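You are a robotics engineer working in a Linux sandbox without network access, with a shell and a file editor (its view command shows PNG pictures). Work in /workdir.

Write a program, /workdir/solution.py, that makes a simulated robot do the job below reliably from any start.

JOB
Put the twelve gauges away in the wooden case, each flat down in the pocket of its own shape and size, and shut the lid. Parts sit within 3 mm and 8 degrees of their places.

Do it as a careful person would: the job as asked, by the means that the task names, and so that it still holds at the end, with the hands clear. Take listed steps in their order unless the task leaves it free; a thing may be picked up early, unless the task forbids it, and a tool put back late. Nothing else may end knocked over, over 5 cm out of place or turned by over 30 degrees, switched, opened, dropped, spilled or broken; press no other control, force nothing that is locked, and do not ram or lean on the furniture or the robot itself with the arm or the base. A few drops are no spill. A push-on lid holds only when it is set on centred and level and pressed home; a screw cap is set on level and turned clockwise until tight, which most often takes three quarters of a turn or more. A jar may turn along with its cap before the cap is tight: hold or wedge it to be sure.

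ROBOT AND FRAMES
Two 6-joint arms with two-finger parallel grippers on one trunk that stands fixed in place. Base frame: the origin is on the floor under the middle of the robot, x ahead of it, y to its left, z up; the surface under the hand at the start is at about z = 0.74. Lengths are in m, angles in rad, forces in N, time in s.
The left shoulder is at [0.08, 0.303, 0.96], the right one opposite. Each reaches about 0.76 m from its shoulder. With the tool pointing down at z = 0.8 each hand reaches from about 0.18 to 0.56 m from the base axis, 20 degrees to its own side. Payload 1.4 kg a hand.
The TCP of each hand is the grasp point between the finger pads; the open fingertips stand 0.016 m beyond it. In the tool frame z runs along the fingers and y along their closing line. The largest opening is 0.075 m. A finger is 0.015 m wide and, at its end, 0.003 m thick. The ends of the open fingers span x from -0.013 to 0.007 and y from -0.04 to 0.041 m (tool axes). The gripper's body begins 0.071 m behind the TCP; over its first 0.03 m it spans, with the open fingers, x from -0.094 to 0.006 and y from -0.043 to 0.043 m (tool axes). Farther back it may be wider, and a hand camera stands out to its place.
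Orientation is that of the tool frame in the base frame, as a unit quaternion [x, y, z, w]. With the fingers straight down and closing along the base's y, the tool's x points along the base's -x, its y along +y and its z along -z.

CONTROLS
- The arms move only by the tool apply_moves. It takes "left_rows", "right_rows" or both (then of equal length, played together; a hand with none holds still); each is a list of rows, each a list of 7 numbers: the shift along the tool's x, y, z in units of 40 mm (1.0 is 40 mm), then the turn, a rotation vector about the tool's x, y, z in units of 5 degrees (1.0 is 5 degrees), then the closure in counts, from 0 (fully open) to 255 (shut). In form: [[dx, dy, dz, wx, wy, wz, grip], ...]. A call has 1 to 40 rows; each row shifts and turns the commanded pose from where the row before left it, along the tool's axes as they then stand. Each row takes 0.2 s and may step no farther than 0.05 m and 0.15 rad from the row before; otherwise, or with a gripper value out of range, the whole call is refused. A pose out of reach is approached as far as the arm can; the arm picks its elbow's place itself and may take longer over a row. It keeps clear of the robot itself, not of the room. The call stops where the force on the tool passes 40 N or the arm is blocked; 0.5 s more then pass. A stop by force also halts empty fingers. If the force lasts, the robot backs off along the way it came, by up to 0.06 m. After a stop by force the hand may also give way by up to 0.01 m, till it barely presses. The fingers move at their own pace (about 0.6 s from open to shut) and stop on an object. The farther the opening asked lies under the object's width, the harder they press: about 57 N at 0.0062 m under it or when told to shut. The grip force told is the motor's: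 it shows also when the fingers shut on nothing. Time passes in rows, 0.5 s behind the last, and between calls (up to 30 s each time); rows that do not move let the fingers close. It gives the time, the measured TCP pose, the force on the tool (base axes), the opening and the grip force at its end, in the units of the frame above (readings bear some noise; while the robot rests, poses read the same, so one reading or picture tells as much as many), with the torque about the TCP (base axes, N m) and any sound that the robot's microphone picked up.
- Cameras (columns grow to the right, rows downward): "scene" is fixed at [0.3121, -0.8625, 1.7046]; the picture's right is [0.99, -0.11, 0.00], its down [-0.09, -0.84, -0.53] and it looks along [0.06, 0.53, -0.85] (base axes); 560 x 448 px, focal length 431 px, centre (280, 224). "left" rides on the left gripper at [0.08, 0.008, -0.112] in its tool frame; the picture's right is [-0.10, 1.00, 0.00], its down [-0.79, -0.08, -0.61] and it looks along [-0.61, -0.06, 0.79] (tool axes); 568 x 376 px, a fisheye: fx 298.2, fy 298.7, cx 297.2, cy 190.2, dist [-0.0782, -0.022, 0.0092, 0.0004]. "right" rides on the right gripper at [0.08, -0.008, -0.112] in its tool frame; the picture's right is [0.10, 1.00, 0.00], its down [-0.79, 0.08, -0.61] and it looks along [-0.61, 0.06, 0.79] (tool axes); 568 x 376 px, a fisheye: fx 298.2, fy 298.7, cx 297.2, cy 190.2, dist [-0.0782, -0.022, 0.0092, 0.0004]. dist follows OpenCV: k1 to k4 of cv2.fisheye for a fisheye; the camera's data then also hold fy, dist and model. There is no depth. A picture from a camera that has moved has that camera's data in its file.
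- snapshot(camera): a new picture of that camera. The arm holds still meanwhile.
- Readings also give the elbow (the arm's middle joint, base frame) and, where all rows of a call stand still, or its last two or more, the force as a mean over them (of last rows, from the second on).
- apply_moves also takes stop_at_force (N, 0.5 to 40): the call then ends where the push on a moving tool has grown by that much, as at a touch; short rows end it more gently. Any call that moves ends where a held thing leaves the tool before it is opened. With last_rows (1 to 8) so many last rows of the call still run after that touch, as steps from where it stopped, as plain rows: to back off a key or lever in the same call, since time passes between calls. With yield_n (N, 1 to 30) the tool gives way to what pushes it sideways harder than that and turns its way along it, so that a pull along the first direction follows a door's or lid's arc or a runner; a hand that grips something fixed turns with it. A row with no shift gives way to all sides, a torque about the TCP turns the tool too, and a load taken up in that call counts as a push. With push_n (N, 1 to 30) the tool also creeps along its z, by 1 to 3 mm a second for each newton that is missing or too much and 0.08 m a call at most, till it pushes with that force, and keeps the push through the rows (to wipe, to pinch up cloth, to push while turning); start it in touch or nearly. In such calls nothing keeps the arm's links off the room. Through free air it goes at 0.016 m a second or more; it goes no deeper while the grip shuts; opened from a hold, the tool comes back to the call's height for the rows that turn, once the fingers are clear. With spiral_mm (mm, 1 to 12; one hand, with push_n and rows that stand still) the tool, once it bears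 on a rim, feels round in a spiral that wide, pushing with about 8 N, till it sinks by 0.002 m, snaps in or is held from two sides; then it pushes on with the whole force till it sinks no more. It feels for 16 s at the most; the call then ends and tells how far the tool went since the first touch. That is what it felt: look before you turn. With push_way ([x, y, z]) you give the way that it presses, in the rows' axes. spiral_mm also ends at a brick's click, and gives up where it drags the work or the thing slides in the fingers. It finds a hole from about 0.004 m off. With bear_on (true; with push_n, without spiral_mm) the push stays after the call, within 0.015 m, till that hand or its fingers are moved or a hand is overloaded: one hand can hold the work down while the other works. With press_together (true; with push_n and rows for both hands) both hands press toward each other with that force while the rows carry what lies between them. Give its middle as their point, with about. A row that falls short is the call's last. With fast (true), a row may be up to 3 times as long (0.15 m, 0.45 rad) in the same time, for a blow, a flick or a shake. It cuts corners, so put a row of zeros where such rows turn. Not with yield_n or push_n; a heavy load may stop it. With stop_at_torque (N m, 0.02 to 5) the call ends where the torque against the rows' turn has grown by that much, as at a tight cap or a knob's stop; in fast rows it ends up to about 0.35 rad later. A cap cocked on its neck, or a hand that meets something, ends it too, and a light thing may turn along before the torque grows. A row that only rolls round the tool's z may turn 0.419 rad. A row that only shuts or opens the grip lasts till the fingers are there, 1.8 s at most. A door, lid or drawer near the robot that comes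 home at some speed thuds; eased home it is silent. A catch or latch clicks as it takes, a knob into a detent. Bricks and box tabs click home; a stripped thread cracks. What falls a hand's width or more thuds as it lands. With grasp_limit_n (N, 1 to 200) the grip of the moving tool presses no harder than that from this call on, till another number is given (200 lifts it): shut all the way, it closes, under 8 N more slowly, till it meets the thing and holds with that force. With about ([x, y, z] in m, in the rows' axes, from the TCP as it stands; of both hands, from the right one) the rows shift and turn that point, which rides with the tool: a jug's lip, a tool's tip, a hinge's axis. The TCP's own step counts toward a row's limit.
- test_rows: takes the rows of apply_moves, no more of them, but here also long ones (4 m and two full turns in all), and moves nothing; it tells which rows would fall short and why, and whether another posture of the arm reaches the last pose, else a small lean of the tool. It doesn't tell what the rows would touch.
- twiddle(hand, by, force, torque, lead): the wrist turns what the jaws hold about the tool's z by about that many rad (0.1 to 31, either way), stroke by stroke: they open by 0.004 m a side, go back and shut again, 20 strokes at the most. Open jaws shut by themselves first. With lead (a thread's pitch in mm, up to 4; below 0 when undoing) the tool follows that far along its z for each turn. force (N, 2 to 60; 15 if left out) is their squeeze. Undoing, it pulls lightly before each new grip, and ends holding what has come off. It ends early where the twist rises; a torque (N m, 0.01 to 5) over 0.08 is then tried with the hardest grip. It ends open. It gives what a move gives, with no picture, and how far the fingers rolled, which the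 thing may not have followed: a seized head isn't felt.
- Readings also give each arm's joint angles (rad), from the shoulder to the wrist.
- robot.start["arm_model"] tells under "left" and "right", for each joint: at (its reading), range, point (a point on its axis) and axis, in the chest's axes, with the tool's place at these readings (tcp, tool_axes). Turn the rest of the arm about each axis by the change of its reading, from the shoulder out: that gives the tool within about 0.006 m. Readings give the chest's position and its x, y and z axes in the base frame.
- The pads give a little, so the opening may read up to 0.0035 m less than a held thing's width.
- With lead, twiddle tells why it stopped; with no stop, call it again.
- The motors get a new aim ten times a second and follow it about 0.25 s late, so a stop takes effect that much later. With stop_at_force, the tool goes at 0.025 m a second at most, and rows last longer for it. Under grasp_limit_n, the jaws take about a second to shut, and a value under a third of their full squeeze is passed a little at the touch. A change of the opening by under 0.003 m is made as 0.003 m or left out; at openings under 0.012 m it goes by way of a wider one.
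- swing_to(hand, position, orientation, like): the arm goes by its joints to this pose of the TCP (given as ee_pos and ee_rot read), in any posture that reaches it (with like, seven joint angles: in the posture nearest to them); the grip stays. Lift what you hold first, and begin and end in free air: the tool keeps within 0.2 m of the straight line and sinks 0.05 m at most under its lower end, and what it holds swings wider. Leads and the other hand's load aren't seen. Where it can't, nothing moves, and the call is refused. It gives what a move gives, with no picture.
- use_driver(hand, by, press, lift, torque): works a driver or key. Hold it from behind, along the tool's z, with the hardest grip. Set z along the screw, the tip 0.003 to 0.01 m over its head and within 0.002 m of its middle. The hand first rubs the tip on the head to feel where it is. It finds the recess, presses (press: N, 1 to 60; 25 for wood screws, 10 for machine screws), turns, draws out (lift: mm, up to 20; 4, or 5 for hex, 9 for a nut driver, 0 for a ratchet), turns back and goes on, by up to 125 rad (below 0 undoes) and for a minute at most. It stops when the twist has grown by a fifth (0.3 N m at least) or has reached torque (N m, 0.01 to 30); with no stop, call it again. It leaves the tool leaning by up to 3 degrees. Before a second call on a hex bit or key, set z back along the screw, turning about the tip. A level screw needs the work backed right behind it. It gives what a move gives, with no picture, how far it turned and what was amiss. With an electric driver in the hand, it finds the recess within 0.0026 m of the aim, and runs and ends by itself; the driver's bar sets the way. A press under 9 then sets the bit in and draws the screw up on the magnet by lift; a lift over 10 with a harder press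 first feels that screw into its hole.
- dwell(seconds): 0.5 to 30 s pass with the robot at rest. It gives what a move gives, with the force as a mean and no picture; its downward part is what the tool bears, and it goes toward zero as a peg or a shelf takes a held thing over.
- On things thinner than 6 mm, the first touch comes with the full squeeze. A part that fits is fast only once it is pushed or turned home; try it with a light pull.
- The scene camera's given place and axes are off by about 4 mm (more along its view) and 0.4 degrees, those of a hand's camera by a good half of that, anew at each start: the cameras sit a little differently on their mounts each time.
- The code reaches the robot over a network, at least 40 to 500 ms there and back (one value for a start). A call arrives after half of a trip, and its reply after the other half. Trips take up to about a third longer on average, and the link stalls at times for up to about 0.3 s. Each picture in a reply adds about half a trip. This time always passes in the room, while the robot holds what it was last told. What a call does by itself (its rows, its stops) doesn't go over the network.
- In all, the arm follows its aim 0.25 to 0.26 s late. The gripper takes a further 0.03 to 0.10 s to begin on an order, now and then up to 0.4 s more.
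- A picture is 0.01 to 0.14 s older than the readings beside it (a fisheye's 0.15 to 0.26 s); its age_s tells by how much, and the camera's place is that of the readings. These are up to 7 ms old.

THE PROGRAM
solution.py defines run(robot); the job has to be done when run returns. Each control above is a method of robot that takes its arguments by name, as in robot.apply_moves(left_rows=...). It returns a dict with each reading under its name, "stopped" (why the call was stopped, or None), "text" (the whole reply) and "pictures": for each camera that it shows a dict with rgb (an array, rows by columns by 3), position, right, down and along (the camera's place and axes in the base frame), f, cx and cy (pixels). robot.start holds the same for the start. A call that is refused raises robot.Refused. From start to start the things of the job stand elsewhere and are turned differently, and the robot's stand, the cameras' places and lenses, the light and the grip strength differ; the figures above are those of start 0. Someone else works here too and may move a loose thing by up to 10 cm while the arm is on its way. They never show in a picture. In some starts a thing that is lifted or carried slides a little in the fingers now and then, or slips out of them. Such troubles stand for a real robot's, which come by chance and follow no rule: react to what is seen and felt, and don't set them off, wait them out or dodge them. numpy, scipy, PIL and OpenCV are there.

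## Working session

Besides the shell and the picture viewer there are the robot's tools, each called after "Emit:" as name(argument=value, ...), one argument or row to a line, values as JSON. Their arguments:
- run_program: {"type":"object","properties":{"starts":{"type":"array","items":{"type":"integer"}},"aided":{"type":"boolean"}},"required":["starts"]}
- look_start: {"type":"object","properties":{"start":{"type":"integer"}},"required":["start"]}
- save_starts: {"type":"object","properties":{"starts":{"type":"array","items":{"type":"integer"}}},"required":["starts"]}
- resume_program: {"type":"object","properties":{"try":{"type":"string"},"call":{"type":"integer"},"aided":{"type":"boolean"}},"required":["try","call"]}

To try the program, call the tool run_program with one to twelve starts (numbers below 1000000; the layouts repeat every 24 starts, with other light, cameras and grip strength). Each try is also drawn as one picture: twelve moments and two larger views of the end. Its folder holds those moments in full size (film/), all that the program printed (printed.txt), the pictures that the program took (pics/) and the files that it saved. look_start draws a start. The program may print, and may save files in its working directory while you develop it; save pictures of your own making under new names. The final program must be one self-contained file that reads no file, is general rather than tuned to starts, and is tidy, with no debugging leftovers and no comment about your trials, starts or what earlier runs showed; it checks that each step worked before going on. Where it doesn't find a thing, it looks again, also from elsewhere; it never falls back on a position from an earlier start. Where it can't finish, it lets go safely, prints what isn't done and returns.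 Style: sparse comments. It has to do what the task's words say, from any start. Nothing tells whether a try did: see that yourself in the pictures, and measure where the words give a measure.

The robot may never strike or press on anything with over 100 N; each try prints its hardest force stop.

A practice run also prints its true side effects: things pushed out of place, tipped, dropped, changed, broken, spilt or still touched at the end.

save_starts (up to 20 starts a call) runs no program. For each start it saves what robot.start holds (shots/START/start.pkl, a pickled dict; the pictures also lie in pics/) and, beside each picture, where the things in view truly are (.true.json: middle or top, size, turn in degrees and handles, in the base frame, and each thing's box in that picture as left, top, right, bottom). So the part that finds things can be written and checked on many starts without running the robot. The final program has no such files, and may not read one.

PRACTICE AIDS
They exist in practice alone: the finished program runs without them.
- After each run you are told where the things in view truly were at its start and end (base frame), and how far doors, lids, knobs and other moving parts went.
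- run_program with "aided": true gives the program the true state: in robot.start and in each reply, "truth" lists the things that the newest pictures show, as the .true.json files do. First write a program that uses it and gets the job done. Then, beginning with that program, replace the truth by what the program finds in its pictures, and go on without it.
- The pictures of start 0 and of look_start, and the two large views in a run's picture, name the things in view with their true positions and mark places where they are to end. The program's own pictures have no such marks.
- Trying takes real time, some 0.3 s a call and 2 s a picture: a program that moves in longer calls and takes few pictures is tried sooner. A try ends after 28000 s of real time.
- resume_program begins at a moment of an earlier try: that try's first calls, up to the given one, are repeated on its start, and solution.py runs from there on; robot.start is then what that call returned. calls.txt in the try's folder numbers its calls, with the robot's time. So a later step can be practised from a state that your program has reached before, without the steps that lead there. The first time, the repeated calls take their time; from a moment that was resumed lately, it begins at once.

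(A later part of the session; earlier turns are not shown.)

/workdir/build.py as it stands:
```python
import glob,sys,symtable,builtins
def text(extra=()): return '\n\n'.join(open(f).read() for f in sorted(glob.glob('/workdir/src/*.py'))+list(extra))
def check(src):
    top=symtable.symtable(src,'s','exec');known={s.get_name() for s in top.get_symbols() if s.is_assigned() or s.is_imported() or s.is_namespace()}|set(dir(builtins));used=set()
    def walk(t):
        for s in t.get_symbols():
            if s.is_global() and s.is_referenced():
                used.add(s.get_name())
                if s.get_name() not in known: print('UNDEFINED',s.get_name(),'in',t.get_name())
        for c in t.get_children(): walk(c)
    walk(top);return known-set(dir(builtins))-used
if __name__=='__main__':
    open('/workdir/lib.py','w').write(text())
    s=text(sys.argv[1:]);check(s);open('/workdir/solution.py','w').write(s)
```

```bash
cd /workdir && cat src/h_case.py
```

```text
# ---------------------------------------------------------------- the lid

LID_STAYS = np.radians(45)  # any lower, and it falls shut by itself


def lid_holds():
    """Tool poses on the lid, a row for each place and closing line: pinching the tab or the frame, or pressing."""
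    angles = np.radians(np.arange(-180, 180, 5))
    rails = [(x, -0.197) for x in (-0.15, -0.09, 0.09, 0.15)] + [(x, -0.15) for x in (-0.153, 0.153)]
    holds = [(flat(0, y, z, s * np.pi / 2), 0.05) for y, z in ((-0.2235, 0.014), (-0.229, 0.0165)) for s in (1, -1)]
    holds += [(shift(x, y, 0.02) @ rot(0, s * np.pi / 2), 0.04) for x, y in rails for s in (1, -1)]
    holds += [(flat(x, -0.195, 0.058, yaw), 0.0) for x in (-0.14, 0, 0.14) for yaw in np.arange(8) * np.pi / 4]
    frames, widths = (np.array(column) for column in zip(*holds))
    slanted = np.where(np.abs(angles) < 0.9, 1 + angles ** 2, np.inf)
    return frames[:, None] @ aim(0, angles), widths, np.where(widths[:, None] > 0, 2.0 * (frames[:, 1, 3:] < -0.225), slanted)


class Lid:
    def __init__(self, hands):
        self.hands, self.scene, self.belief = hands, hands.scene, hands.belief
        self.sure = True

    def plan(self, arm, angles):
        """The hold that takes the lid farthest through the angles: its merit, its width and its poses on the lid."""
        holds, widths, extra = lid_holds()
        layers, moves = [], np.arange(-2, 3)
        for angle in angles:
            tools = self.scene.case @ lid_frame(angle) @ holds
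            costs = extra + pose_costs(arm, tools, tools @ up(-0.03), self.scene.solids(lid_angle=angle),
                                       WIDE * np.c_[widths > 0])
            costs[widths == 0] += 0 if angles[-1] < angles[0] and not 0 < angle < LID_STAYS else np.inf
            if layers:
                costs += np.min([np.roll(layers[-1], move, 1) + 0.3 * move ** 2 for move in moves], 0)
            layers.append(costs)
        counts = np.arange(len(angles))[:, None, None]
        merits = 20 * np.abs(angles[counts] - angles[0]) - np.array(layers) / (counts + 1)
        merits += RANDOM.uniform(0, 0 if self.sure else 3, (len(widths), 1))
        merits[0] = merits[(angles > 0) & (angles < LID_STAYS)] = -np.inf
        last, hold, spin = np.unravel_index(merits.argmax(), merits.shape)
        spins = [spin]
        for layer in layers[:last][::-1]:
            before = (spins[0] + moves) % layer.shape[1]
            spins.insert(0, before[np.argmin(layer[hold, before] + 0.3 * moves ** 2)])
        return merits.max(), arm, widths[hold], holds[hold, spins]

    def measure(self, doubt):
        self.belief.loosen("case", on_table(0.004, 0.02))
        seen = False
        for camera in ("scene", self.hands.arm.name):
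            seen |= self.scene.track_lid(self.scene.look(camera), 0.05 if seen else doubt)
        return seen

    def angle_at(self, tool, hold):
        """The lid's angle, going by the place of the tool that has hold of it."""
        reached, shut = (carry(T, PINCH[None])[0] for T in (inv(self.scene.case @ lid_frame(0)) @ tool, hold))
        return np.angle(complex(*shut[1:]) / complex(*reached[1:]))

    def lead(self, arm, holds, end):
        case = self.scene.case
        path = arm.solve(case @ lid_frame(np.linspace(self.scene.lid_angle, end, len(holds))) @ holds)
        if end == 0 and len(path) > 4:
            arm.follow(path[1:-2], 0.25)
            path = path[-3:]
        arm.follow(path[1:], 0.25 if end else 0.06)
        for _ in range(1 + (end > 0)):
            arm.settle()
            further = np.clip(end - self.angle_at(arm.pose, holds[-1]), -0.12, 0.12)
            log('  short', np.degrees(further), arm.opening)
            further = further if end else min(further - 0.025, 0)
            if abs(further) > 0.02:
                arm.follow([arm.solve(case @ lid_frame(further) @ inv(case @ lid_frame(0)) @ arm.aimed)], 0.06)

    def stroke(self, arm, width, angles, holds):
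        scene = self.scene
        log('== lid', arm.name, np.degrees(angles[[0, -1]]), width, carry(holds[0], PINCH[None])[0] * 1e3)

        def first():
            return self.belief.pose("lid") @ holds[0]

        arm.asked_opening = WIDE * (width > 0)
        self.hands.go(arm, first() @ up(-0.04))
        picture = scene.look(arm.name)
        if not scene.track_lid(picture, 0.03 if self.sure else 0.8):
            scene.track_lid(picture, 2.0)
        if abs(scene.lid_angle - angles[0]) > 0.08:
            return
        self.sure = False
        try:
            self.hands.close_in(arm, first, -first()[:3, 2], scene.track_lid, GRASP_TOLERANCE * [1, 2, 1.3, 3, 2, 2])
            arm.jaws(0)
            if abs(arm.opening - width) > 0.006:
                raise Trouble("the grip has missed the lid")
            self.lead(arm, holds if width else up(-0.01) @ holds, angles[-1])
            self.sure = abs(arm.opening - width) < 0.006
        finally:
            arm.hold_here()
            arm.jaws(WIDE * (width > 0))
            self.belief.value["lid"] = lid_frame(np.clip(self.angle_at(arm.pose, holds[-1]), 0, LID_OPEN))
            arm.slide(arm.pose @ up(-0.04), 0.2)
            self.sure &= self.measure(0.1 if self.sure else 2.0) or self.measure(2.0)

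    def swing(self, target, tolerance):
        """Take the lid as near to an angle as the hands can."""
        for _ in range(5):
            start = np.clip(self.scene.lid_angle, 0, LID_OPEN)
            if abs(start - target) < tolerance:
                return
            angles = np.linspace(start, target, int(abs(target - start) / 0.09) + 2)
            merit, arm, width, holds = max((self.plan(arm, angles) for arm in self.hands.arms), key=lambda p: p[0])
            if merit == -np.inf:
                return
            self.stroke(arm, width, angles[:len(holds)], holds)


# ---------------------------------------------------------------- sliding the case

GYRATION = 0.13
SLIDING_FORCE = 10.0
GRIP_LEVER = 0.04
WRIST_SPRING = 220.0


def displacement(a, b):
    return np.hypot(norm((a - b)[..., :2, 3]), GYRATION * wrap(yaw_of(a) - yaw_of(b)))


def halfway(a, b, share):
    return flat(*(a + share * (b - a))[:3, 3], yaw_of(a) + share * wrap(yaw_of(b) - yaw_of(a)))


def gap_to_case(cases, thing, pose):
    rim = carry(pose, loop(thing.outline, 0.01, 0.03)[:, :3])
    return Solid(np.eye(4), CASE_BOX).distance(carry(inv(cases), rim)).min(-1)


def dragged(case, goal, centre, handles, count, step=0.01):
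    """Poses through which each handle takes the case toward a goal, with no more twist than a grip bears."""
    levers = handles - centre
    twisting = np.c_[levers[:, 1], -levers[:, 0], np.full(len(levers), GYRATION)]
    limit, twisting = GRIP_LEVER / norm(twisting)[:, None], unit(twisting)
    poses = [np.broadcast_to(case @ shift(*centre), (len(levers), 4, 4))]
    for _ in range(count):
        wanted = unit(to_vector(inv(poses[-1]) @ goal @ shift(*centre))[:, [0, 1, 5]] * [1, 1, GYRATION])
        twist = np.sum(wanted * twisting, 1, keepdims=True)
        borne = twist.clip(-limit, limit)
        x, y, turn = step * (borne * twisting + np.sqrt(1 - borne ** 2) * unit(wanted - twist * twisting)).T
        poses.append(poses[-1] @ flat(x, y, 0, turn / GYRATION))
    return np.stack(poses, 1) @ shift(*-centre)


class Slider:
    """Slides the open case, pinched between its outside and the wall of an empty pocket."""

    def __init__(self, hands):
        self.hands, self.scene, self.belief = hands, hands.scene, hands.belief
        self.failures = 0

    def handles(self):
        """The frame of each pinch, its width and its risk."""
        for gauge in self.scene.unseated:
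            outline = pocket_outline(gauge)
            for corner, normal, length in zip(outline, normals_of(outline), norm(np.roll(outline, -1, 0) - outline)):
                width = np.abs(normal) @ CASE_BOX[1][:2] - normal @ corner
                if np.abs(normal).max() > 0.999 and normal[1] < 0.5 and width < 0.035:
                    middle = gauge.pocket + normal * (normal @ (corner - gauge.pocket) + width / 2)
                    yield flat(*middle, 0, np.arctan2(-normal[0], normal[1])), width, 2.0 * (length < 0.03)

    def fits(self, poses):
        """Whether the case may stand at these poses."""
        fine = inset(self.scene.table, carry(poses, corners(*CASE_BOX))).min(-1) > -0.03
        for gauge, pose in self.scene.lying.items():
            fine &= gap_to_case(poses, gauge, pose) > min(0.01, gap_to_case(self.scene.case, gauge, pose))
        return fine

    def posture(self, frame, width, poses):
        """The cost, the arm and the tool's pose on the case that suit a stroke best."""
        yaw, tilt = grid([0, np.pi], np.arange(-4, 8) * 0.11)
        holds = frame @ aim(yaw, tilt)
        holds = up(-0.0105 - carry(holds, FINGERTIP)[..., 2].min(1)) @ holds
        costs = (tilt / 0.5) ** 2 + RANDOM.uniform(0, 3 * self.failures, (2, 1))
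        for pose in poses[[0, len(poses) // 2, -1]]:
            solids = [Solid(up(-0.02) @ pose, CASE_BOX), *self.scene.solids(case=pose)[1:]]
            costs += [pose_costs(arm, pose @ holds, up(0.03) @ pose @ holds, solids, width + 0.016) / 3
                      for arm in self.hands.arms]
        side, index = np.unravel_index(costs.argmin(), costs.shape)
        return costs.min(), self.hands.arms[side], holds[index]

    def plan(self, goal):
        scene, options = self.scene, []
        for frame, width, risk in self.handles():
            poses = dragged(scene.case, goal, np.array([0, 0.02, 0]), frame[None, :3, 3], 18)[0]
            gains = displacement(scene.case, goal) - displacement(poses, goal) - 0.002 * np.arange(len(poses))
            gains[1:] *= np.cumprod(self.fits(poses[1:]))
            for last in range(gains.argmax(), 0, -3):
                cost, arm, hold = self.posture(frame, width, poses[:last + 1])
                if cost < np.inf:
                    options.append((gains[last] * np.exp(-0.1 * (cost + risk)), arm, hold, width, poses[1:last + 1]))
        if not options:
            raise Trouble("the case cannot be slid any nearer to its goal")
        return max(options, key=lambda option: option[0])[1:]

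    def drag(self, arm, tools):
        """Lead the tool through poses, pulling harder for as long as it lags."""
        weight = sum(gauge.weight for gauge in self.scene.seated)
        force = 0.6 * (SLIDING_FORCE + weight) * unit((tools[0] - arm.pose)[:3, 3] * [1, 1, 0])
        for index in range(len(tools) + 8):
            tool = tools[min(index, len(tools) - 1)]
            arm.exert(force * min(1, 28 / norm(force)))
            arm.follow([arm.solve(tool)], 0.1)
            lag = (tool - arm.pose)[:3, 3] * [1, 1, 0]
            log('  drag', force, (tool - arm.pose)[:3, 3] * 1e3, to_vector(inv(tool) @ arm.pose)[3:] * 1e3, arm.opening)
            force += WRIST_SPRING * lag
            if index >= len(tools) - 1 and norm(lag) < 0.005:
                return

    def stroke(self, goal):
        scene, hands = self.scene, self.hands
        arm, hold, width, path = self.plan(goal)
        path = inv(scene.case) @ path
        log('== slide', arm.name, carry(hold, PINCH[None])[0] * 1e3, '%.0f' % np.degrees(lean_of(hold)), len(path), 'expect', to_vector(path[-1])[[0, 1, 5]] * 1e3, 'goal', to_vector(inv(scene.case) @ goal)[[0, 1, 5]] * 1e3)
        self.failures += 1
        arm.asked_opening = width + 0.016
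        hands.go(arm, up(0.035) @ scene.case @ hold)
        scene.look(arm.name)
        hands.close_in(arm, lambda: scene.case @ hold, UP, lambda picture: None)
        arm.jaws(0)
        if abs(arm.opening - width) > 0.004:
            raise Trouble("the grip has missed the case")
        start, hold = scene.case, inv(scene.case) @ arm.pose
        try:
            self.drag(arm, start @ path @ hold)
        finally:
            arm.exert()
            arm.hold_here()
            turned = rot(2, yaw_of(arm.pose @ inv(hold)))
            self.belief.value["case"] = shift(*(arm.pose - turned @ hold)[:2, 3], RIM) @ turned
            self.belief.loosen("case", on_table(0.01, 0.08))
            arm.jaws(width + 0.014)
            arm.slide(up(0.035) @ arm.pose, 0.2)
            for camera in ("scene", arm.name):
                scene.look(camera)
        log('  moved', to_vector(inv(start) @ scene.case)[[0, 1, 5]] * 1e3)
        if displacement(scene.case, goal) > displacement(start, goal) - 0.002:
            raise Trouble("the case has not come any nearer to its goal")
        self.failures = 0
```

```bash
cd /workdir && cat src/i_job.py dev/hook.py dev/r1.py
```

```text
# ---------------------------------------------------------------- the job

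EASY, HARD = 5.0, 7.0
REGRASP = 2.5


class Job:
    def __init__(self, robot):
        self.scene = Scene(robot)
        self.hands = Hands(self.scene)
        self.lid, self.slider = Lid(self.hands), Slider(self.hands)
        self.failures = dict.fromkeys(GAUGES, 0)
        self.order = GAUGES

    @property
    def home(self):
        return self.scene.belief.pose("room")

    def near_home(self):
        off = inv(self.home) @ self.scene.case
        return norm(off[:2, 3]) < 0.033 and abs(yaw_of(off)) < 0.33

    def begin(self):
        """Find the case, if need be with the hands raised and turned to other parts of the table."""
        scene, cameras = self.scene, ("scene", *SIDES)
        pictures = [scene.develop(camera, scene.robot.start["pictures"][camera]) for camera in cameras]
        for arm in self.hands.arms:
            arm.hold_here()
        swings = [0.0, 0.6, -0.5]
        while not scene.find_case(pictures):
            if not swings:
                raise Trouble("the case is not to be seen")
            swing = swings.pop(0) * np.eye(6)[0]
            for arm in self.hands.arms:
                arm.follow([PARKED[arm.side] + arm.side * swing], 0.5)
            pictures = [scene.snap(camera) for camera in cameras]
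        scene.track_lid(pictures[0], 0.3)
        for picture in pictures:
            scene.survey(picture)

    def pocket_cost(self, gauge, case, solids):
        return min(pocket_costs(arm, gauge, case, solids, 2).min() for arm in self.hands.arms)

    def fetch_cost(self, gauge, solids):
        return min(grasp_costs(arm, gauge, self.scene.lying[gauge], solids, thinning=2).min() for arm in self.hands.arms)

    def within_reach(self, case, limit, gauges, hemmed_in=()):
        """Whether the pockets of these gauges can be filled; one that cannot goes to the front of the list."""
        opened, shut = (self.scene.solids(self.scene.unseated, case, angle) for angle in (LID_OPEN, 0.0))
        for gauge in gauges:
            if self.pocket_cost(gauge, case, opened) > limit:
                gauges.sort(key=lambda other: other is not gauge)
                return False
        return all(any(self.fetch_cost(gauge, solids) < limit for solids in (shut, opened)) for gauge in hemmed_in)

    def hemmed_in(self):
        """The gauges that cannot be taken unless the case makes room."""
        scene = self.scene
        return [gauge for gauge in scene.unseated if gauge in scene.lying
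                and not self.within_reach(scene.case, HARD, [], [gauge])
                and self.fetch_cost(gauge, scene.solids(GAUGES)[3:]) < EASY]

    def working_place(self):
        """The nearest pose of the case at which the hands reach all that is left to do."""
        scene, needs = self.scene, (self.scene.unseated, self.hemmed_in())
        if self.within_reach(scene.case, HARD, *needs):
            return scene.case
        x, y, turn = grid(np.arange(-10, 3) * 0.02, np.arange(-8, 9) * 0.035, np.arange(-7, 8) * 0.2)
        poses = shift(x, y, 0) @ scene.case @ rot(2, turn)
        poses = poses[inset(scene.table, carry(poses, corners(*CASE_BOX))).min(-1) > 0]
        for thing in scene.lying.keys() & {REST, *needs[1]}:
            poses = poses[gap_to_case(poses, thing, scene.lying[thing]) > 0.015]
        for pose in poses[np.argsort(displacement(poses, scene.case))[:1200]]:
            if self.within_reach(shift(0.015, 0, 0) @ pose, HARD, *needs) and self.within_reach(pose, EASY, *needs):
                return pose
        return scene.case

    def sweep(self, place):
        return [solid for share in np.linspace(0, 1, 2 + int(displacement(self.scene.case, place) / 0.06))
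                for solid in case_solids(halfway(self.scene.case, place, share), LID_OPEN)[:2]]

    def in_the_way(self, gauge, place):
        """Whether a gauge has to be moved before the case stands open at its working place."""
        scene = self.scene
        middle = (scene.lying[gauge] @ up(0.012))[:3, 3]
        if displacement(scene.case, place) > 0.015:
            if min(solid.distance(middle) for solid in self.sweep(place)) < gauge.radius + 0.03:
                return True
        solids = scene.solids(scene.unseated, place, LID_OPEN)
        cost = self.fetch_cost(gauge, solids)
        return cost > EASY and cost > self.fetch_cost(gauge, solids[3:]) + 2

    def spots(self, gauge, place):
        """Free places on the table, those handy for both arms first."""
        scene = self.scene
        points = raised(FLOOR[::4, ::4][scene.covered[::4, ::4] > 0.25], TABLE + 0.012)
        solids = scene.solids([gauge]) + self.sweep(place) + ([] if self.near_home() else self.sweep(self.home))
        room = np.min([solid.distance(points) for solid in solids] + [inset(scene.table, points) + 0.015], 0) - gauge.radius
        reach = norm(np.abs(points[:, :2]) - shoulder(1)[:2])
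        handy = norm(points[:, :2] - [0.33, 0]) - np.minimum(room, 0.07) + RANDOM.uniform(0, 0.35, len(points))
        order = [index for index in np.argsort(handy) if room[index] > 0.035 and 0.15 < reach[index] < 0.6]
        if not order:
            raise Trouble(f"there is no place to set the {gauge.name} down")
        return flat(*points[order, :2].T, TABLE, RANDOM.uniform(0, 2 * np.pi, len(order)))[:120]

    def route(self, gauge, start, place, solids, stopover=False):
        """Cheapest way into the pocket: its cost, the arm and kind of grasp, and where to set down first, if at all.

        `start` holds the cost of beginning with each arm and kind of grasp."""
        scene, arms = self.scene, self.hands.arms
        later = scene.solids([gauge], place, LID_OPEN)
        last = np.array([pocket_costs(arm, gauge, place, later, 2).min(0) for arm in arms])
        last += self.failures[gauge] * RANDOM.uniform(0, 2, last.shape)
        options = [((start + last + 99 * stopover), None)]
        spots, costs = [], []
        for spot in self.spots(gauge, place) if options[0][0].min() > start.min() + last.min() + REGRASP else ():
            spots.append(spot)
            costs.append([grasp_costs(arm, gauge, spot, solids + later[:3], thinning=2).min(0) for arm in arms])
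            table = np.array(costs)
            onward = (table + last).min((1, 2), keepdims=True) + REGRASP
            onward = np.minimum(onward, (table + (table + onward).min(0)).min((1, 2), keepdims=True) + REGRASP)
            options[1:] = zip(start + table + onward, spots)
            least = min(totals.min() for totals, _ in options)
            if least < start.min() + last.min() + REGRASP + 0.15 * len(spots):
                break
        totals, spot = min(options, key=lambda option: option[0].min())
        side, kind = np.unravel_index(totals.argmin(), totals.shape)
        return totals.min(), arms[side], kind, spot

    def transfer(self, gauges, place, stopover=False):
        """Take the first gauge that is easy to take, or else the easiest, one step toward its pocket."""
        scene, hands, options = self.scene, self.hands, []
        for gauge in sorted(gauges, key=lambda gauge: (self.failures[gauge] - 3 * (gauge in scene.fallen)) // 2):
            if scene.lying[gauge][2, 2] < 0.6 and self.failures[gauge] < 8:
                self.failures[gauge] += 1
                hands.turn_over(gauge, self.spots(gauge, place))
                return True
            solids = scene.solids([gauge])
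            start = np.array([grasp_costs(arm, gauge, scene.lying[gauge], solids).min(0) for arm in hands.arms])
            crowding = start.min() - min(self.fetch_cost(gauge, scene.solids(scene.unseated)), 99)
            start += self.failures[gauge] * RANDOM.uniform(0, 2, start.shape)
            if crowding < 99 and self.failures[gauge] < 8:
                cost, *how = self.route(gauge, start, place, solids, stopover)
                if cost < 99:
                    options.append((crowding, gauge, *how, cost))
                    if crowding < 1.5:
                        break
        if not options:
            return False
        _, gauge, arm, kind, spot, cost = min(options, key=lambda option: option[0])
        log('==', gauge.name, arm.name, 'tilt', '%.0f' % np.degrees(np.arcsin(grasps(gauge)[0][0, kind, 2, 0]) * -(gauge.shape != 'ball')), 'cost %.1f' % cost, None if spot is None else spot[:2, 3] * 1e3, report(scene))
        self.failures[gauge] += 1
        hands.pick(arm, gauge, kind)
        if spot is None:
            hands.insert()
        else:
            hands.set_down(spot)
        self.failures[gauge] -= 1
        return True

    def clear_the_way(self, offset):
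        """Take gauges from behind the lid and from where the case is to go."""
        scene = self.scene

        def awkward():
            return [gauge for gauge in scene.unseated
                    if gauge in scene.fallen or gauge in scene.lying and self.in_the_way(gauge, self.home @ offset)]

        def behind_lid(gauge):
            now, shut = (self.fetch_cost(gauge, scene.solids(scene.unseated, lid_angle=a)) for a in (None, 0.0))
            return now > max(EASY, shut + 1.5)

        for _ in range(3):
            self.transfer(list(scene.fallen), self.home @ offset, stopover=True)
        if not {*scene.lying, *scene.lost}.issuperset(scene.unseated) or any(map(behind_lid, awkward())):
            self.lid.swing(0.0, 0.1)
            self.hands.search()
        for _ in GAUGES:
            if not self.transfer(awkward(), self.home @ offset, stopover=True):
                break
        self.lid.swing(LID_OPEN, 0.1)

    def prepare(self):
        """Bring every gauge and every pocket within reach, with the lid open."""
        scene = self.scene
        self.hands.search()
        offset, needs = inv(self.home) @ self.working_place(), (scene.unseated, self.hemmed_in())
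        log('== prepare', to_vector(offset)[[0, 1, 5]] * 1e3, report(scene))
        self.clear_the_way(offset)
        if displacement(scene.case, self.home @ offset) > 0.015:
            for _ in range(6):
                self.slider.stroke(self.home @ offset)
                if (displacement(scene.case, self.home @ offset) < 0.012
                        or self.within_reach(shift(0.005, 0, 0) @ scene.case, EASY, *needs)):
                    break
            self.clear_the_way(inv(self.home) @ scene.case)
        self.order = sorted(scene.unseated, key=self.urgency, reverse=True)

    def crowded_costs(self, gauge, case):
        """How hard it is for each arm to fill a pocket once the others are full."""
        solids = self.scene.solids(GAUGES, case)
        solids += [Solid(case @ other.seat, other.box, other.round) for other in GAUGES if other is not gauge]
        return np.array([min(pocket_costs(arm, gauge, case, solids, 2).min(), 12) for arm in self.hands.arms])

    def urgency(self, gauge):
        case, solids = self.scene.case, self.scene.solids(self.scene.unseated)
        now = np.array([min(pocket_costs(arm, gauge, case, solids, 2).min(), 12) for arm in self.hands.arms])
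        later = self.crowded_costs(gauge, case)
        return 3 * later.min() - 2.5 * now.min() + np.sum(later - now)

    def recover(self):
        """Get back to empty hands that are clear of everything."""
        scene, hands, gauge = self.scene, self.hands, self.scene.held
        if gauge and hands.arm.opening < 0.015:
            scene.held = None
            scene.lose(gauge, hands.arm.pose[:3, 3])
        if not scene.held:
            hands.back_off()
            return
        hands.arm.slide(up(0.015) @ hands.arm.pose)
        start, spot = np.full((2, grasps(gauge)[1].shape[1]), np.inf), None
        if hands.kind is not None:
            start[hands.arms.index(hands.arm), hands.kind] = 0
            spot = self.route(gauge, start, scene.case, scene.solids(), stopover=True)[3]
        if spot is None:
            hands.unload(self.spots(gauge, scene.case))
        else:
            hands.set_down(spot)

    def attempt(self, step, tries):
        """Repeat a step until it goes through, tidying up after each mishap."""
        for _ in range(tries):
            try:
                return step()
            except Trouble as trouble:
                log('TROUBLE', where(trouble))
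                for _ in range(4):
                    try:
                        self.recover()
                        break
                    except Trouble as trouble:
                        log('TROUBLE', where(trouble))
                if self.scene.held:
                    raise

    def stow(self, gauges):
        scene = self.scene
        for _ in range(40 * (scene.lid_angle > 1.4)):
            if not set(scene.lying).issuperset(scene.unseated):
                self.hands.search()
            due = [gauge for gauge in dict.fromkeys([*gauges, *scene.fallen]) if gauge in scene.lying]
            if not self.transfer(due, scene.case):
                return

    def slide_home(self):
        self.hands.search()
        self.clear_the_way(np.eye(4))
        for _ in range(6):
            if not self.near_home():
                self.slider.stroke(self.home)

    def fill(self):
        """Fill the far pockets while the case is drawn near, and the others once it is back in its place."""
        self.attempt(self.prepare, 12)
        if not self.near_home():
            far = [gauge for gauge in self.order if self.crowded_costs(gauge, self.home).min() > HARD - 1]
            log('== far', [gauge.name for gauge in far])
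            self.attempt(lambda: self.stow(far), 12)
            self.attempt(self.slide_home, 5)
        self.attempt(lambda: self.stow(self.order), 20)

    def work(self):
        scene = self.scene
        self.begin()
        for _ in range(3):
            if scene.unseated:
                self.fill()
                scene.covered[:] *= 0.4
        if not any(scene.level(gauge.middle(pose)) > TABLE for gauge, pose in scene.fallen.items()):
            self.attempt(lambda: self.lid.swing(0.0, 0.04), 6)
        self.attempt(self.hands.park, 3)

    def give_up(self):
        """Lower what is still held onto whatever is under it, and take the hand away."""
        scene, arm = self.scene, self.hands.arm
        if scene.held:
            place = scene.belief.pose("gauge")[:3, 3]
            with contextlib.suppress(Trouble):
                arm.slide(up(scene.level(place) - place[2]) @ arm.pose, 0.1)
            self.hands.let_go()
            self.hands.park()

    def left_undone(self):
        scene = self.scene
        undone = [f"the {gauge.name} is not in its pocket" for gauge in scene.unseated]
        if scene.lid_angle > 0.04:
            undone.append("the lid is not shut")
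        if not self.near_home():
            undone.append("the case is not back in its place")
        return undone


def run(robot):
    job = Job(robot)
    try:
        job.work()
    except (Trouble, robot.Refused) as trouble:
        print("Giving up:", trouble)
        with contextlib.suppress(Trouble, robot.Refused):
            job.give_up()
    undone = job.left_undone()
    print("Not done: " + "; ".join(undone) if undone else "All twelve gauges are in their pockets and the lid is shut.")
import pickle as _pk, copy as _copy, time as _time, traceback as _tb, os as _os
cv2.setNumThreads(1)
np.set_printoptions(linewidth=220,suppress=True,precision=1)
_LOG=[None,0.0,0,None]
def log(*a):
    if _LOG[0] is None: _LOG[0]=open('log.txt','w')
    print('%6.1f'%_LOG[1],*a,file=_LOG[0],flush=True)
class Spy:
    def __init__(s,robot):
        s.r=robot;s.start=robot.start;s.Refused=robot.Refused;s.truth={};s.n=0;s.f=open('calls.pkl','wb');s.see(robot.start);_LOG[3]=s;_pk.dump(('start',{},robot.start),s.f)
    def see(s,r):
        for t in r.get('truth') or []: s.truth[t['name']]=t
        if 't' in r: _LOG[1]=r['t']
    def __getattr__(s,k):
        def f(**kw):
            s.n+=1
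            if _LOG[1]>LIMIT[0] or len(_TR)>LIMIT[1]: raise SystemError('cut off')
            try: r=getattr(s.r,k)(**kw)
            except s.Refused as e: log('REFUSED',k,str(e)[:200]);raise
            s.see(r);s.last=r;_pk.dump((k,kw,{a:b for a,b in r.items() if a!='pictures'}),s.f);s.f.flush()
            if r.get('stopped'): log('STOPPED call',s.n,r['stopped'])
            for l in r['text'].split('\n'):
                if k!='snapshot' and l and not l.startswith(('t:','left_','right_','chest','left joints','right joints','stops so','hardest press','stopped in')): log('TEXT',l[:200])
            return r
        return f
_snap=Scene.develop
def _spysnap(self,camera,data=None):
    data=data or self.robot.snapshot(camera=camera)['pictures'][camera]
    _LOG[2]+=1;_os.makedirs('st',exist_ok=True)
    r=self.robot;self.robot=None
    for a in self.arms.values(): a.robot=None
    _pk.dump(dict(cam=camera,data=data,truth=dict(r.truth),call=r.n,belief=vars(self.belief),arms={n:{k:v for k,v in vars(a).items() if k!='belief'} for n,a in self.arms.items()},
        lying={g.name:p for g,p in self.lying.items()},seated=[g.name for g in self.seated],held=self.held and self.held.name,table=self.table,finds=[({g.name:v for g,v in f.votes.items()},{g.name:v for g,v in f.poses.items()},f.weight,f.sharpest) for f in self.finds],tv=self.table_votes.astype(np.float16),ff=dict(self.finger_fits)),open('st/%03d.pkl'%_LOG[2],'wb'))
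    self.robot=r
    for a in self.arms.values(): a.robot=r
    log('   pic',_LOG[2],camera,'call',r.n)
    return _snap(self,camera,data)
Scene.develop=_spysnap
_acc=Scene.accept
def _spyacc(self,picture,name,fit,*a):
    log('     fit',name,'%d/%d'%(fit.matched,fit.visible),fit.deviation*1e3);return _acc(self,picture,name,fit,*a)
Scene.accept=_spyacc
def true_pose(g):
    t=_LOG[3].truth.get(g.name)
    return t and flat(*t['centre'][:2],t['centre'][2]-g.height/2,np.radians(t['yaw'])*(not g.round))
def true_case():
    c=_LOG[3].truth['gauge case'];return flat(*c['centre'][:2],RIM,np.radians(c['yaw']))
LIMIT=[1350,8];_TR=[]
def where(t):
    _TR.append(t);return str(t)[:70]+' @'+'>'.join(f.name for f in _tb.extract_tb(t.__traceback__)[1:])
ab=lambda g:''.join(w[0] for w in g.name.split())
def true_offset(g,seat):
    return true_pose(g) is not None and 'gauge case' in _LOG[3].truth and to_vector(inv(true_case()@seat)@true_pose(g))[:3]*1e3
def report(S):
    out=['cpu %.0f'%_time.process_time(),'extra %d'%(len(S.finds)-len(S.lying))]
    for g in S.unseated+[REST]:
        Q=true_pose(g)
        if g not in S.lying: out.append('-'+ab(g));continue
        if Q is None: continue
        Q=S.case@inv(true_case())@Q;d=norm((Q-S.lying[g])[:3,3])*1e3;y=0 if g.round else abs(np.degrees(wrap(yaw_of(Q)-yaw_of(S.lying[g]),2*np.pi/g.turns)))
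        if d>12 or y>10: out.append('!%s %.0fmm %.0fdeg'%(ab(g),d,y))
    return ' '.join(out)
_run=run;_J=[];_ji=Job.__init__
def _jinit(s,r): _ji(s,r);_J.append(s)
Job.__init__=_jinit
def run(robot):
    try: _run(Spy(robot))
    except Exception: log('CRASH',_tb.format_exc());print('CRASH',len(_J[0].scene.seated))
    J=_J[0];log('== end',len(J.scene.seated),np.degrees(J.scene.lid_angle),report(J.scene))
```

```bash
cd /workdir && cat mock.py && grep -E "==|TROUBLE" runs/mock_21/log.txt | cut -c1-170 | tail -32; grep -E "== (lid|slide)|TROUBLE" runs/mock_19/log.txt | cut -c1-170 | tail -22;  grep -E "== (lid|slide|prep)|TROUBLE" runs/mock_02/log.txt | cut -c1-170
```

```text
"""mock.py layouts... : planning-only runs (world = belief); logs in runs/mock_N"""
import os,sys,time,traceback,pickle;os.environ['OPENBLAS_NUM_THREADS']='1'
import build,ld
exec(compile(build.text(),'/workdir/lib.py','exec'));open('/workdir/lib.py','w').write(build.text())
cv2.setNumThreads(1);np.set_printoptions(linewidth=220,suppress=True,formatter={"float":lambda x:"%.0f"%x})
class W: pass
def log(*a): print('%6.1f'%W.t,*a,file=W.f,flush=True)
def report(S): return 'cpu %.0f'%(time.process_time()-W.c0)+''.join(' -'+g.name for g in S.unseated if g not in S.lying)
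def true_offset(*a): return ''
def where(t):
    W.n+=1
    if W.n>8: raise SystemError('cut off')
    return str(t)+' @'+'>'.join(f.name for f in traceback.extract_tb(t.__traceback__)[1:])
def alltruth(i):
    T=ld.truth(i)
    for j in (i+24,i-24):
        if 0<=j<40:
            for k,t in ld.truth(j).items(): T.setdefault(k,t)
    return T
def setup(i):
    os.makedirs(f'runs/mock_{i:02d}',exist_ok=True);W.f=open(f'runs/mock_{i:02d}/log.txt','w');W.t=W.n=W.pics=0;W.c0=time.process_time();W.T=alltruth(i)
    W.true={g:flat(*W.T[g.name]['centre'][:2],W.T[g.name]['centre'][2]-g.height/2,np.radians(W.T[g.name]['yaw'])*(not g.round)) for g in (*GAUGES,REST) if g.name in W.T}
    r=Mock(i);W.J=J=Job(r);J.scene.seated={g for g in GAUGES if g not in W.true}
    rg=np.random.default_rng(i)
    for h in SIDES: J.scene.belief.value[h,'offset']=rg.normal(0,1,6)*JOINT_ERRORS['offset'][1]/1000
    return J
class Mock:
    class Refused(Exception): pass
    def __init__(s,i): s.start=ld.start(i);s.r=dict(s.start,stopped=None,text='');s.cmd={};s.q={}
    def snapshot(s,camera): W.t+=.5;W.pics+=1;return s.start
    def dwell(s,seconds): W.t+=.8;return s.r
    def swing_to(s,hand,position,orientation,like):
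        s.cmd[hand]=shift(*position);s.cmd[hand][:3,:3]=Rotation.from_quat(orientation).as_matrix();s.q[hand]=inverse(SIDES[hand],s.cmd[hand]);W.t+=1;return s.r
    def apply_moves(s,**kw):
        h='left' if 'left_rows' in kw else 'right';Q=[];S=W.J.scene;arm=S.arms[h];names=[f.name for f in traceback.extract_stack()][3:-2]
        for row in kw[h+'_rows']:
            v=np.array(row[:6])*ROW_UNITS;assert norm(v[:3])<=.05 and norm(v[3:])<=.15
            s.cmd[h]=s.cmd[h]@from_vector(v);c=inverse(SIDES[h],s.cmd[h]);g=gravity_torque(c);c=c+DROOP*g-S.belief.exerted(h,c)/STIFFNESS;f=FRICTION+LOAD_FRICTION*abs(g)
            s.q[h]=np.clip(s.q[h],c-f,c+f);W.t+=.2
        W.t+=1;T=forward(SIDES[h],s.q[h]);s.r[h+'_ee_pos']=T[:3,3];s.r[h+'_ee_rot']=Rotation.from_matrix(T[:3,:3]).as_quat()
        o=WIDE*(1-row[6]/255)
        if o>0: s.r[h+'_opening']=o
        elif names[-1]=='jaws': s.r[h+'_opening']=float(sys._getframe(3).f_locals.get('width',0))
        elif s.r[h+'_opening']==s.r.get(h+'last'): s.r[h+'_opening']=0.
        if o>0: s.r[h+'last']=o
        return s.r
def snap(self,camera,data=None):
    p=Picture(camera+' camera',data or self.robot.snapshot(camera)['pictures'][camera]);p.pose=self.belief.pose(p.camera);H=[]
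    for n,a in self.arms.items(): H+=[carry(a.pose,x) for x in hand_hulls(a.side,a.opening)] if n==camera else [c+r*BALL for c,r in zip(*arm_balls(a.side,a.q,a.opening))]
    p.clear=p.without(H+[s.corners() for s in TRUNK]*(camera=='scene'))
    if camera in SIDES: self.open_view.setdefault(camera,copy.copy(p))
    return p
def find_case(self,pictures):
    c=W.T['gauge case'];self.belief.value['case']=self.belief.value['room']=flat(*c['centre'][:2],RIM,np.radians(c['yaw']));p=pictures[0];p.balance();self.map_table(p,p.without(self.case_hulls()))
    for p in pictures[1:]: p.balance();self.map_table(p,p.without(self.case_hulls()))
    self.table=cv2.convexHull(cv2.boxPoints(cv2.minAreaRect(self.table.astype(np.float32))))[:,0].astype(float);return True
def survey(self,p):
    m=p.without(self.case_hulls());self.covered=np.maximum(self.covered,view_quality(p,m,FLOOR.reshape(-1,2)).reshape(self.covered.shape))
    for g in list(W.true):
        if view_quality(p,m,W.true[g][None,:2,3])[0]>.3: self.remember(g,W.true.pop(g))
Scene.develop,Scene.find_case,Scene.survey=snap,find_case,survey
for n in 'track_case track_lid track_gauge calibrated sits_in_pocket'.split(): setattr(Scene,n,lambda *a,**k:True)
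def one(i):
    J=setup(i)
    try: J.work()
    except Exception: log('CRASH',traceback.format_exc()[-700:])
    L=open(W.f.name).read()
    return '%2d seated %d lid %.0f off %.0f t %.0f pics %d cpu %.0f moves %d lid %d slide %d troubles %d %s'%(i,len(J.scene.seated),np.degrees(J.scene.lid_angle),displacement(J.scene.case,J.home)*1e3,W.t,W.pics,time.process_time()-W.c0,L.count(' tilt '),L.count('== lid'),L.count('== slide'),W.n,'CRASH'*('CRASH' in L))
if __name__=='__main__':
    import multiprocessing as mp
    with mp.get_context('fork').Pool(2,maxtasksperchild=1) as P:
        for l in P.imap(one,[int(a) for a in sys.argv[1:]] or range(24)): print(l,flush=True)
  19.3 == prepare [122.59381477 -24.4081253  400.        ] cpu 50
  19.3 == lid right [112.          45.81818182] 0.04 [ 153. -150.   20.]
  52.1 == medium gauge block right tilt 0 cost 10.3 [ 500. -440.] cpu 57
  86.6 == lid right [ 46.3141494 112.       ] 0.04 [ 153. -150.   20.]
 120.6 == slide left [116.         -92.975       -2.77385921] 6 13 expect [123.84303096 -24.64184292 404.0901737 ] goal [122.59381477 -24.4081253  400.        ]
 175.6 == far ['large ring gauge', 'long gauge block', 'large master sphere', 'medium ring gauge']
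 175.6 == large ring gauge right tilt 44 cost 9.3 None cpu 68
 226.5 == long gauge block left tilt 20 cost 4.9 None cpu 69
 275.4 == large master sphere left tilt 0 cost 2.4 None cpu 71
 322.9 == medium ring gauge left tilt -16 cost 2.6 None cpu 72
 370.4 == slide left [151.975      -64.          -2.44452431] 6 14 expect [-112.86732278   76.47502207 -411.02894772] goal [-109.48151793   74.85015332 -404.37996943]
 423.6 == medium gauge block right tilt -8 cost 11.8 [340. -40.] cpu 76
 465.5 == medium gauge block left tilt 44 cost 9.0 None cpu 78
 515.6 == angle gauge right tilt 8 cost 7.4 [340. -40.] cpu 79
 553.1 == angle gauge right tilt 12 cost 4.0 None cpu 79
 603.4 == medium master sphere left tilt 0 cost 6.4 [320. -20.] cpu 83
 647.7 == medium master sphere right tilt 0 cost 3.6 None cpu 87
 699.0 == short gauge block left tilt 28 cost 6.1 None cpu 88
 748.7 == small ring gauge right tilt 32 cost 7.0 None cpu 89
 800.6 == hexagon gauge left tilt -16 cost 2.7 None cpu 90
 848.1 == vee block right tilt -4 cost 5.1 [3.2000000e+02 8.8817842e-13] cpu 92
 889.2 == vee block left tilt -12 cost 2.5 None cpu 93
 938.7 == small master sphere right tilt 0 cost 3.9 None cpu 95
1001.4 == lid left [110.97763254  45.39994059] 0.04 [ 153. -150.   20.]
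   2.0 == lid right [112.          45.81818182] 0.05 [   0.  -223.5   14. ]
  79.9 == lid right [ 45.97432324 112.        ] 0.05 [ 6.01853108e-33 -2.23500000e+02  1.40000000e+01]
 804.5 == lid right [111.84853344  45.75621822] 0.05 [   0.  -223.5   14. ]
  13.0 == prepare [65 25 200] cpu 24
  13.0 == lid right [112 46] 0.04 [90 -197 20]
  44.0 == lid left [46 0] 0.05 [-0 -224 14]
 225.2 == lid left [0 87] 0.05 [0 -224 14]
 268.4 == lid right [87 112] 0.04 [90 -197 20]
 298.6 == slide left [152 -64 -3] 6 7 expect [64 19 243] goal [65 25 200]
 432.6 == slide left [152 -64 -3] 6 7 expect [-67 -2 -245] goal [-70 -3 -250]
1080.1 == lid right [112 46] 0.04 [90 -197 20]
1111.5 == lid left [46 0] 0.05 [-0 -224 14]
```

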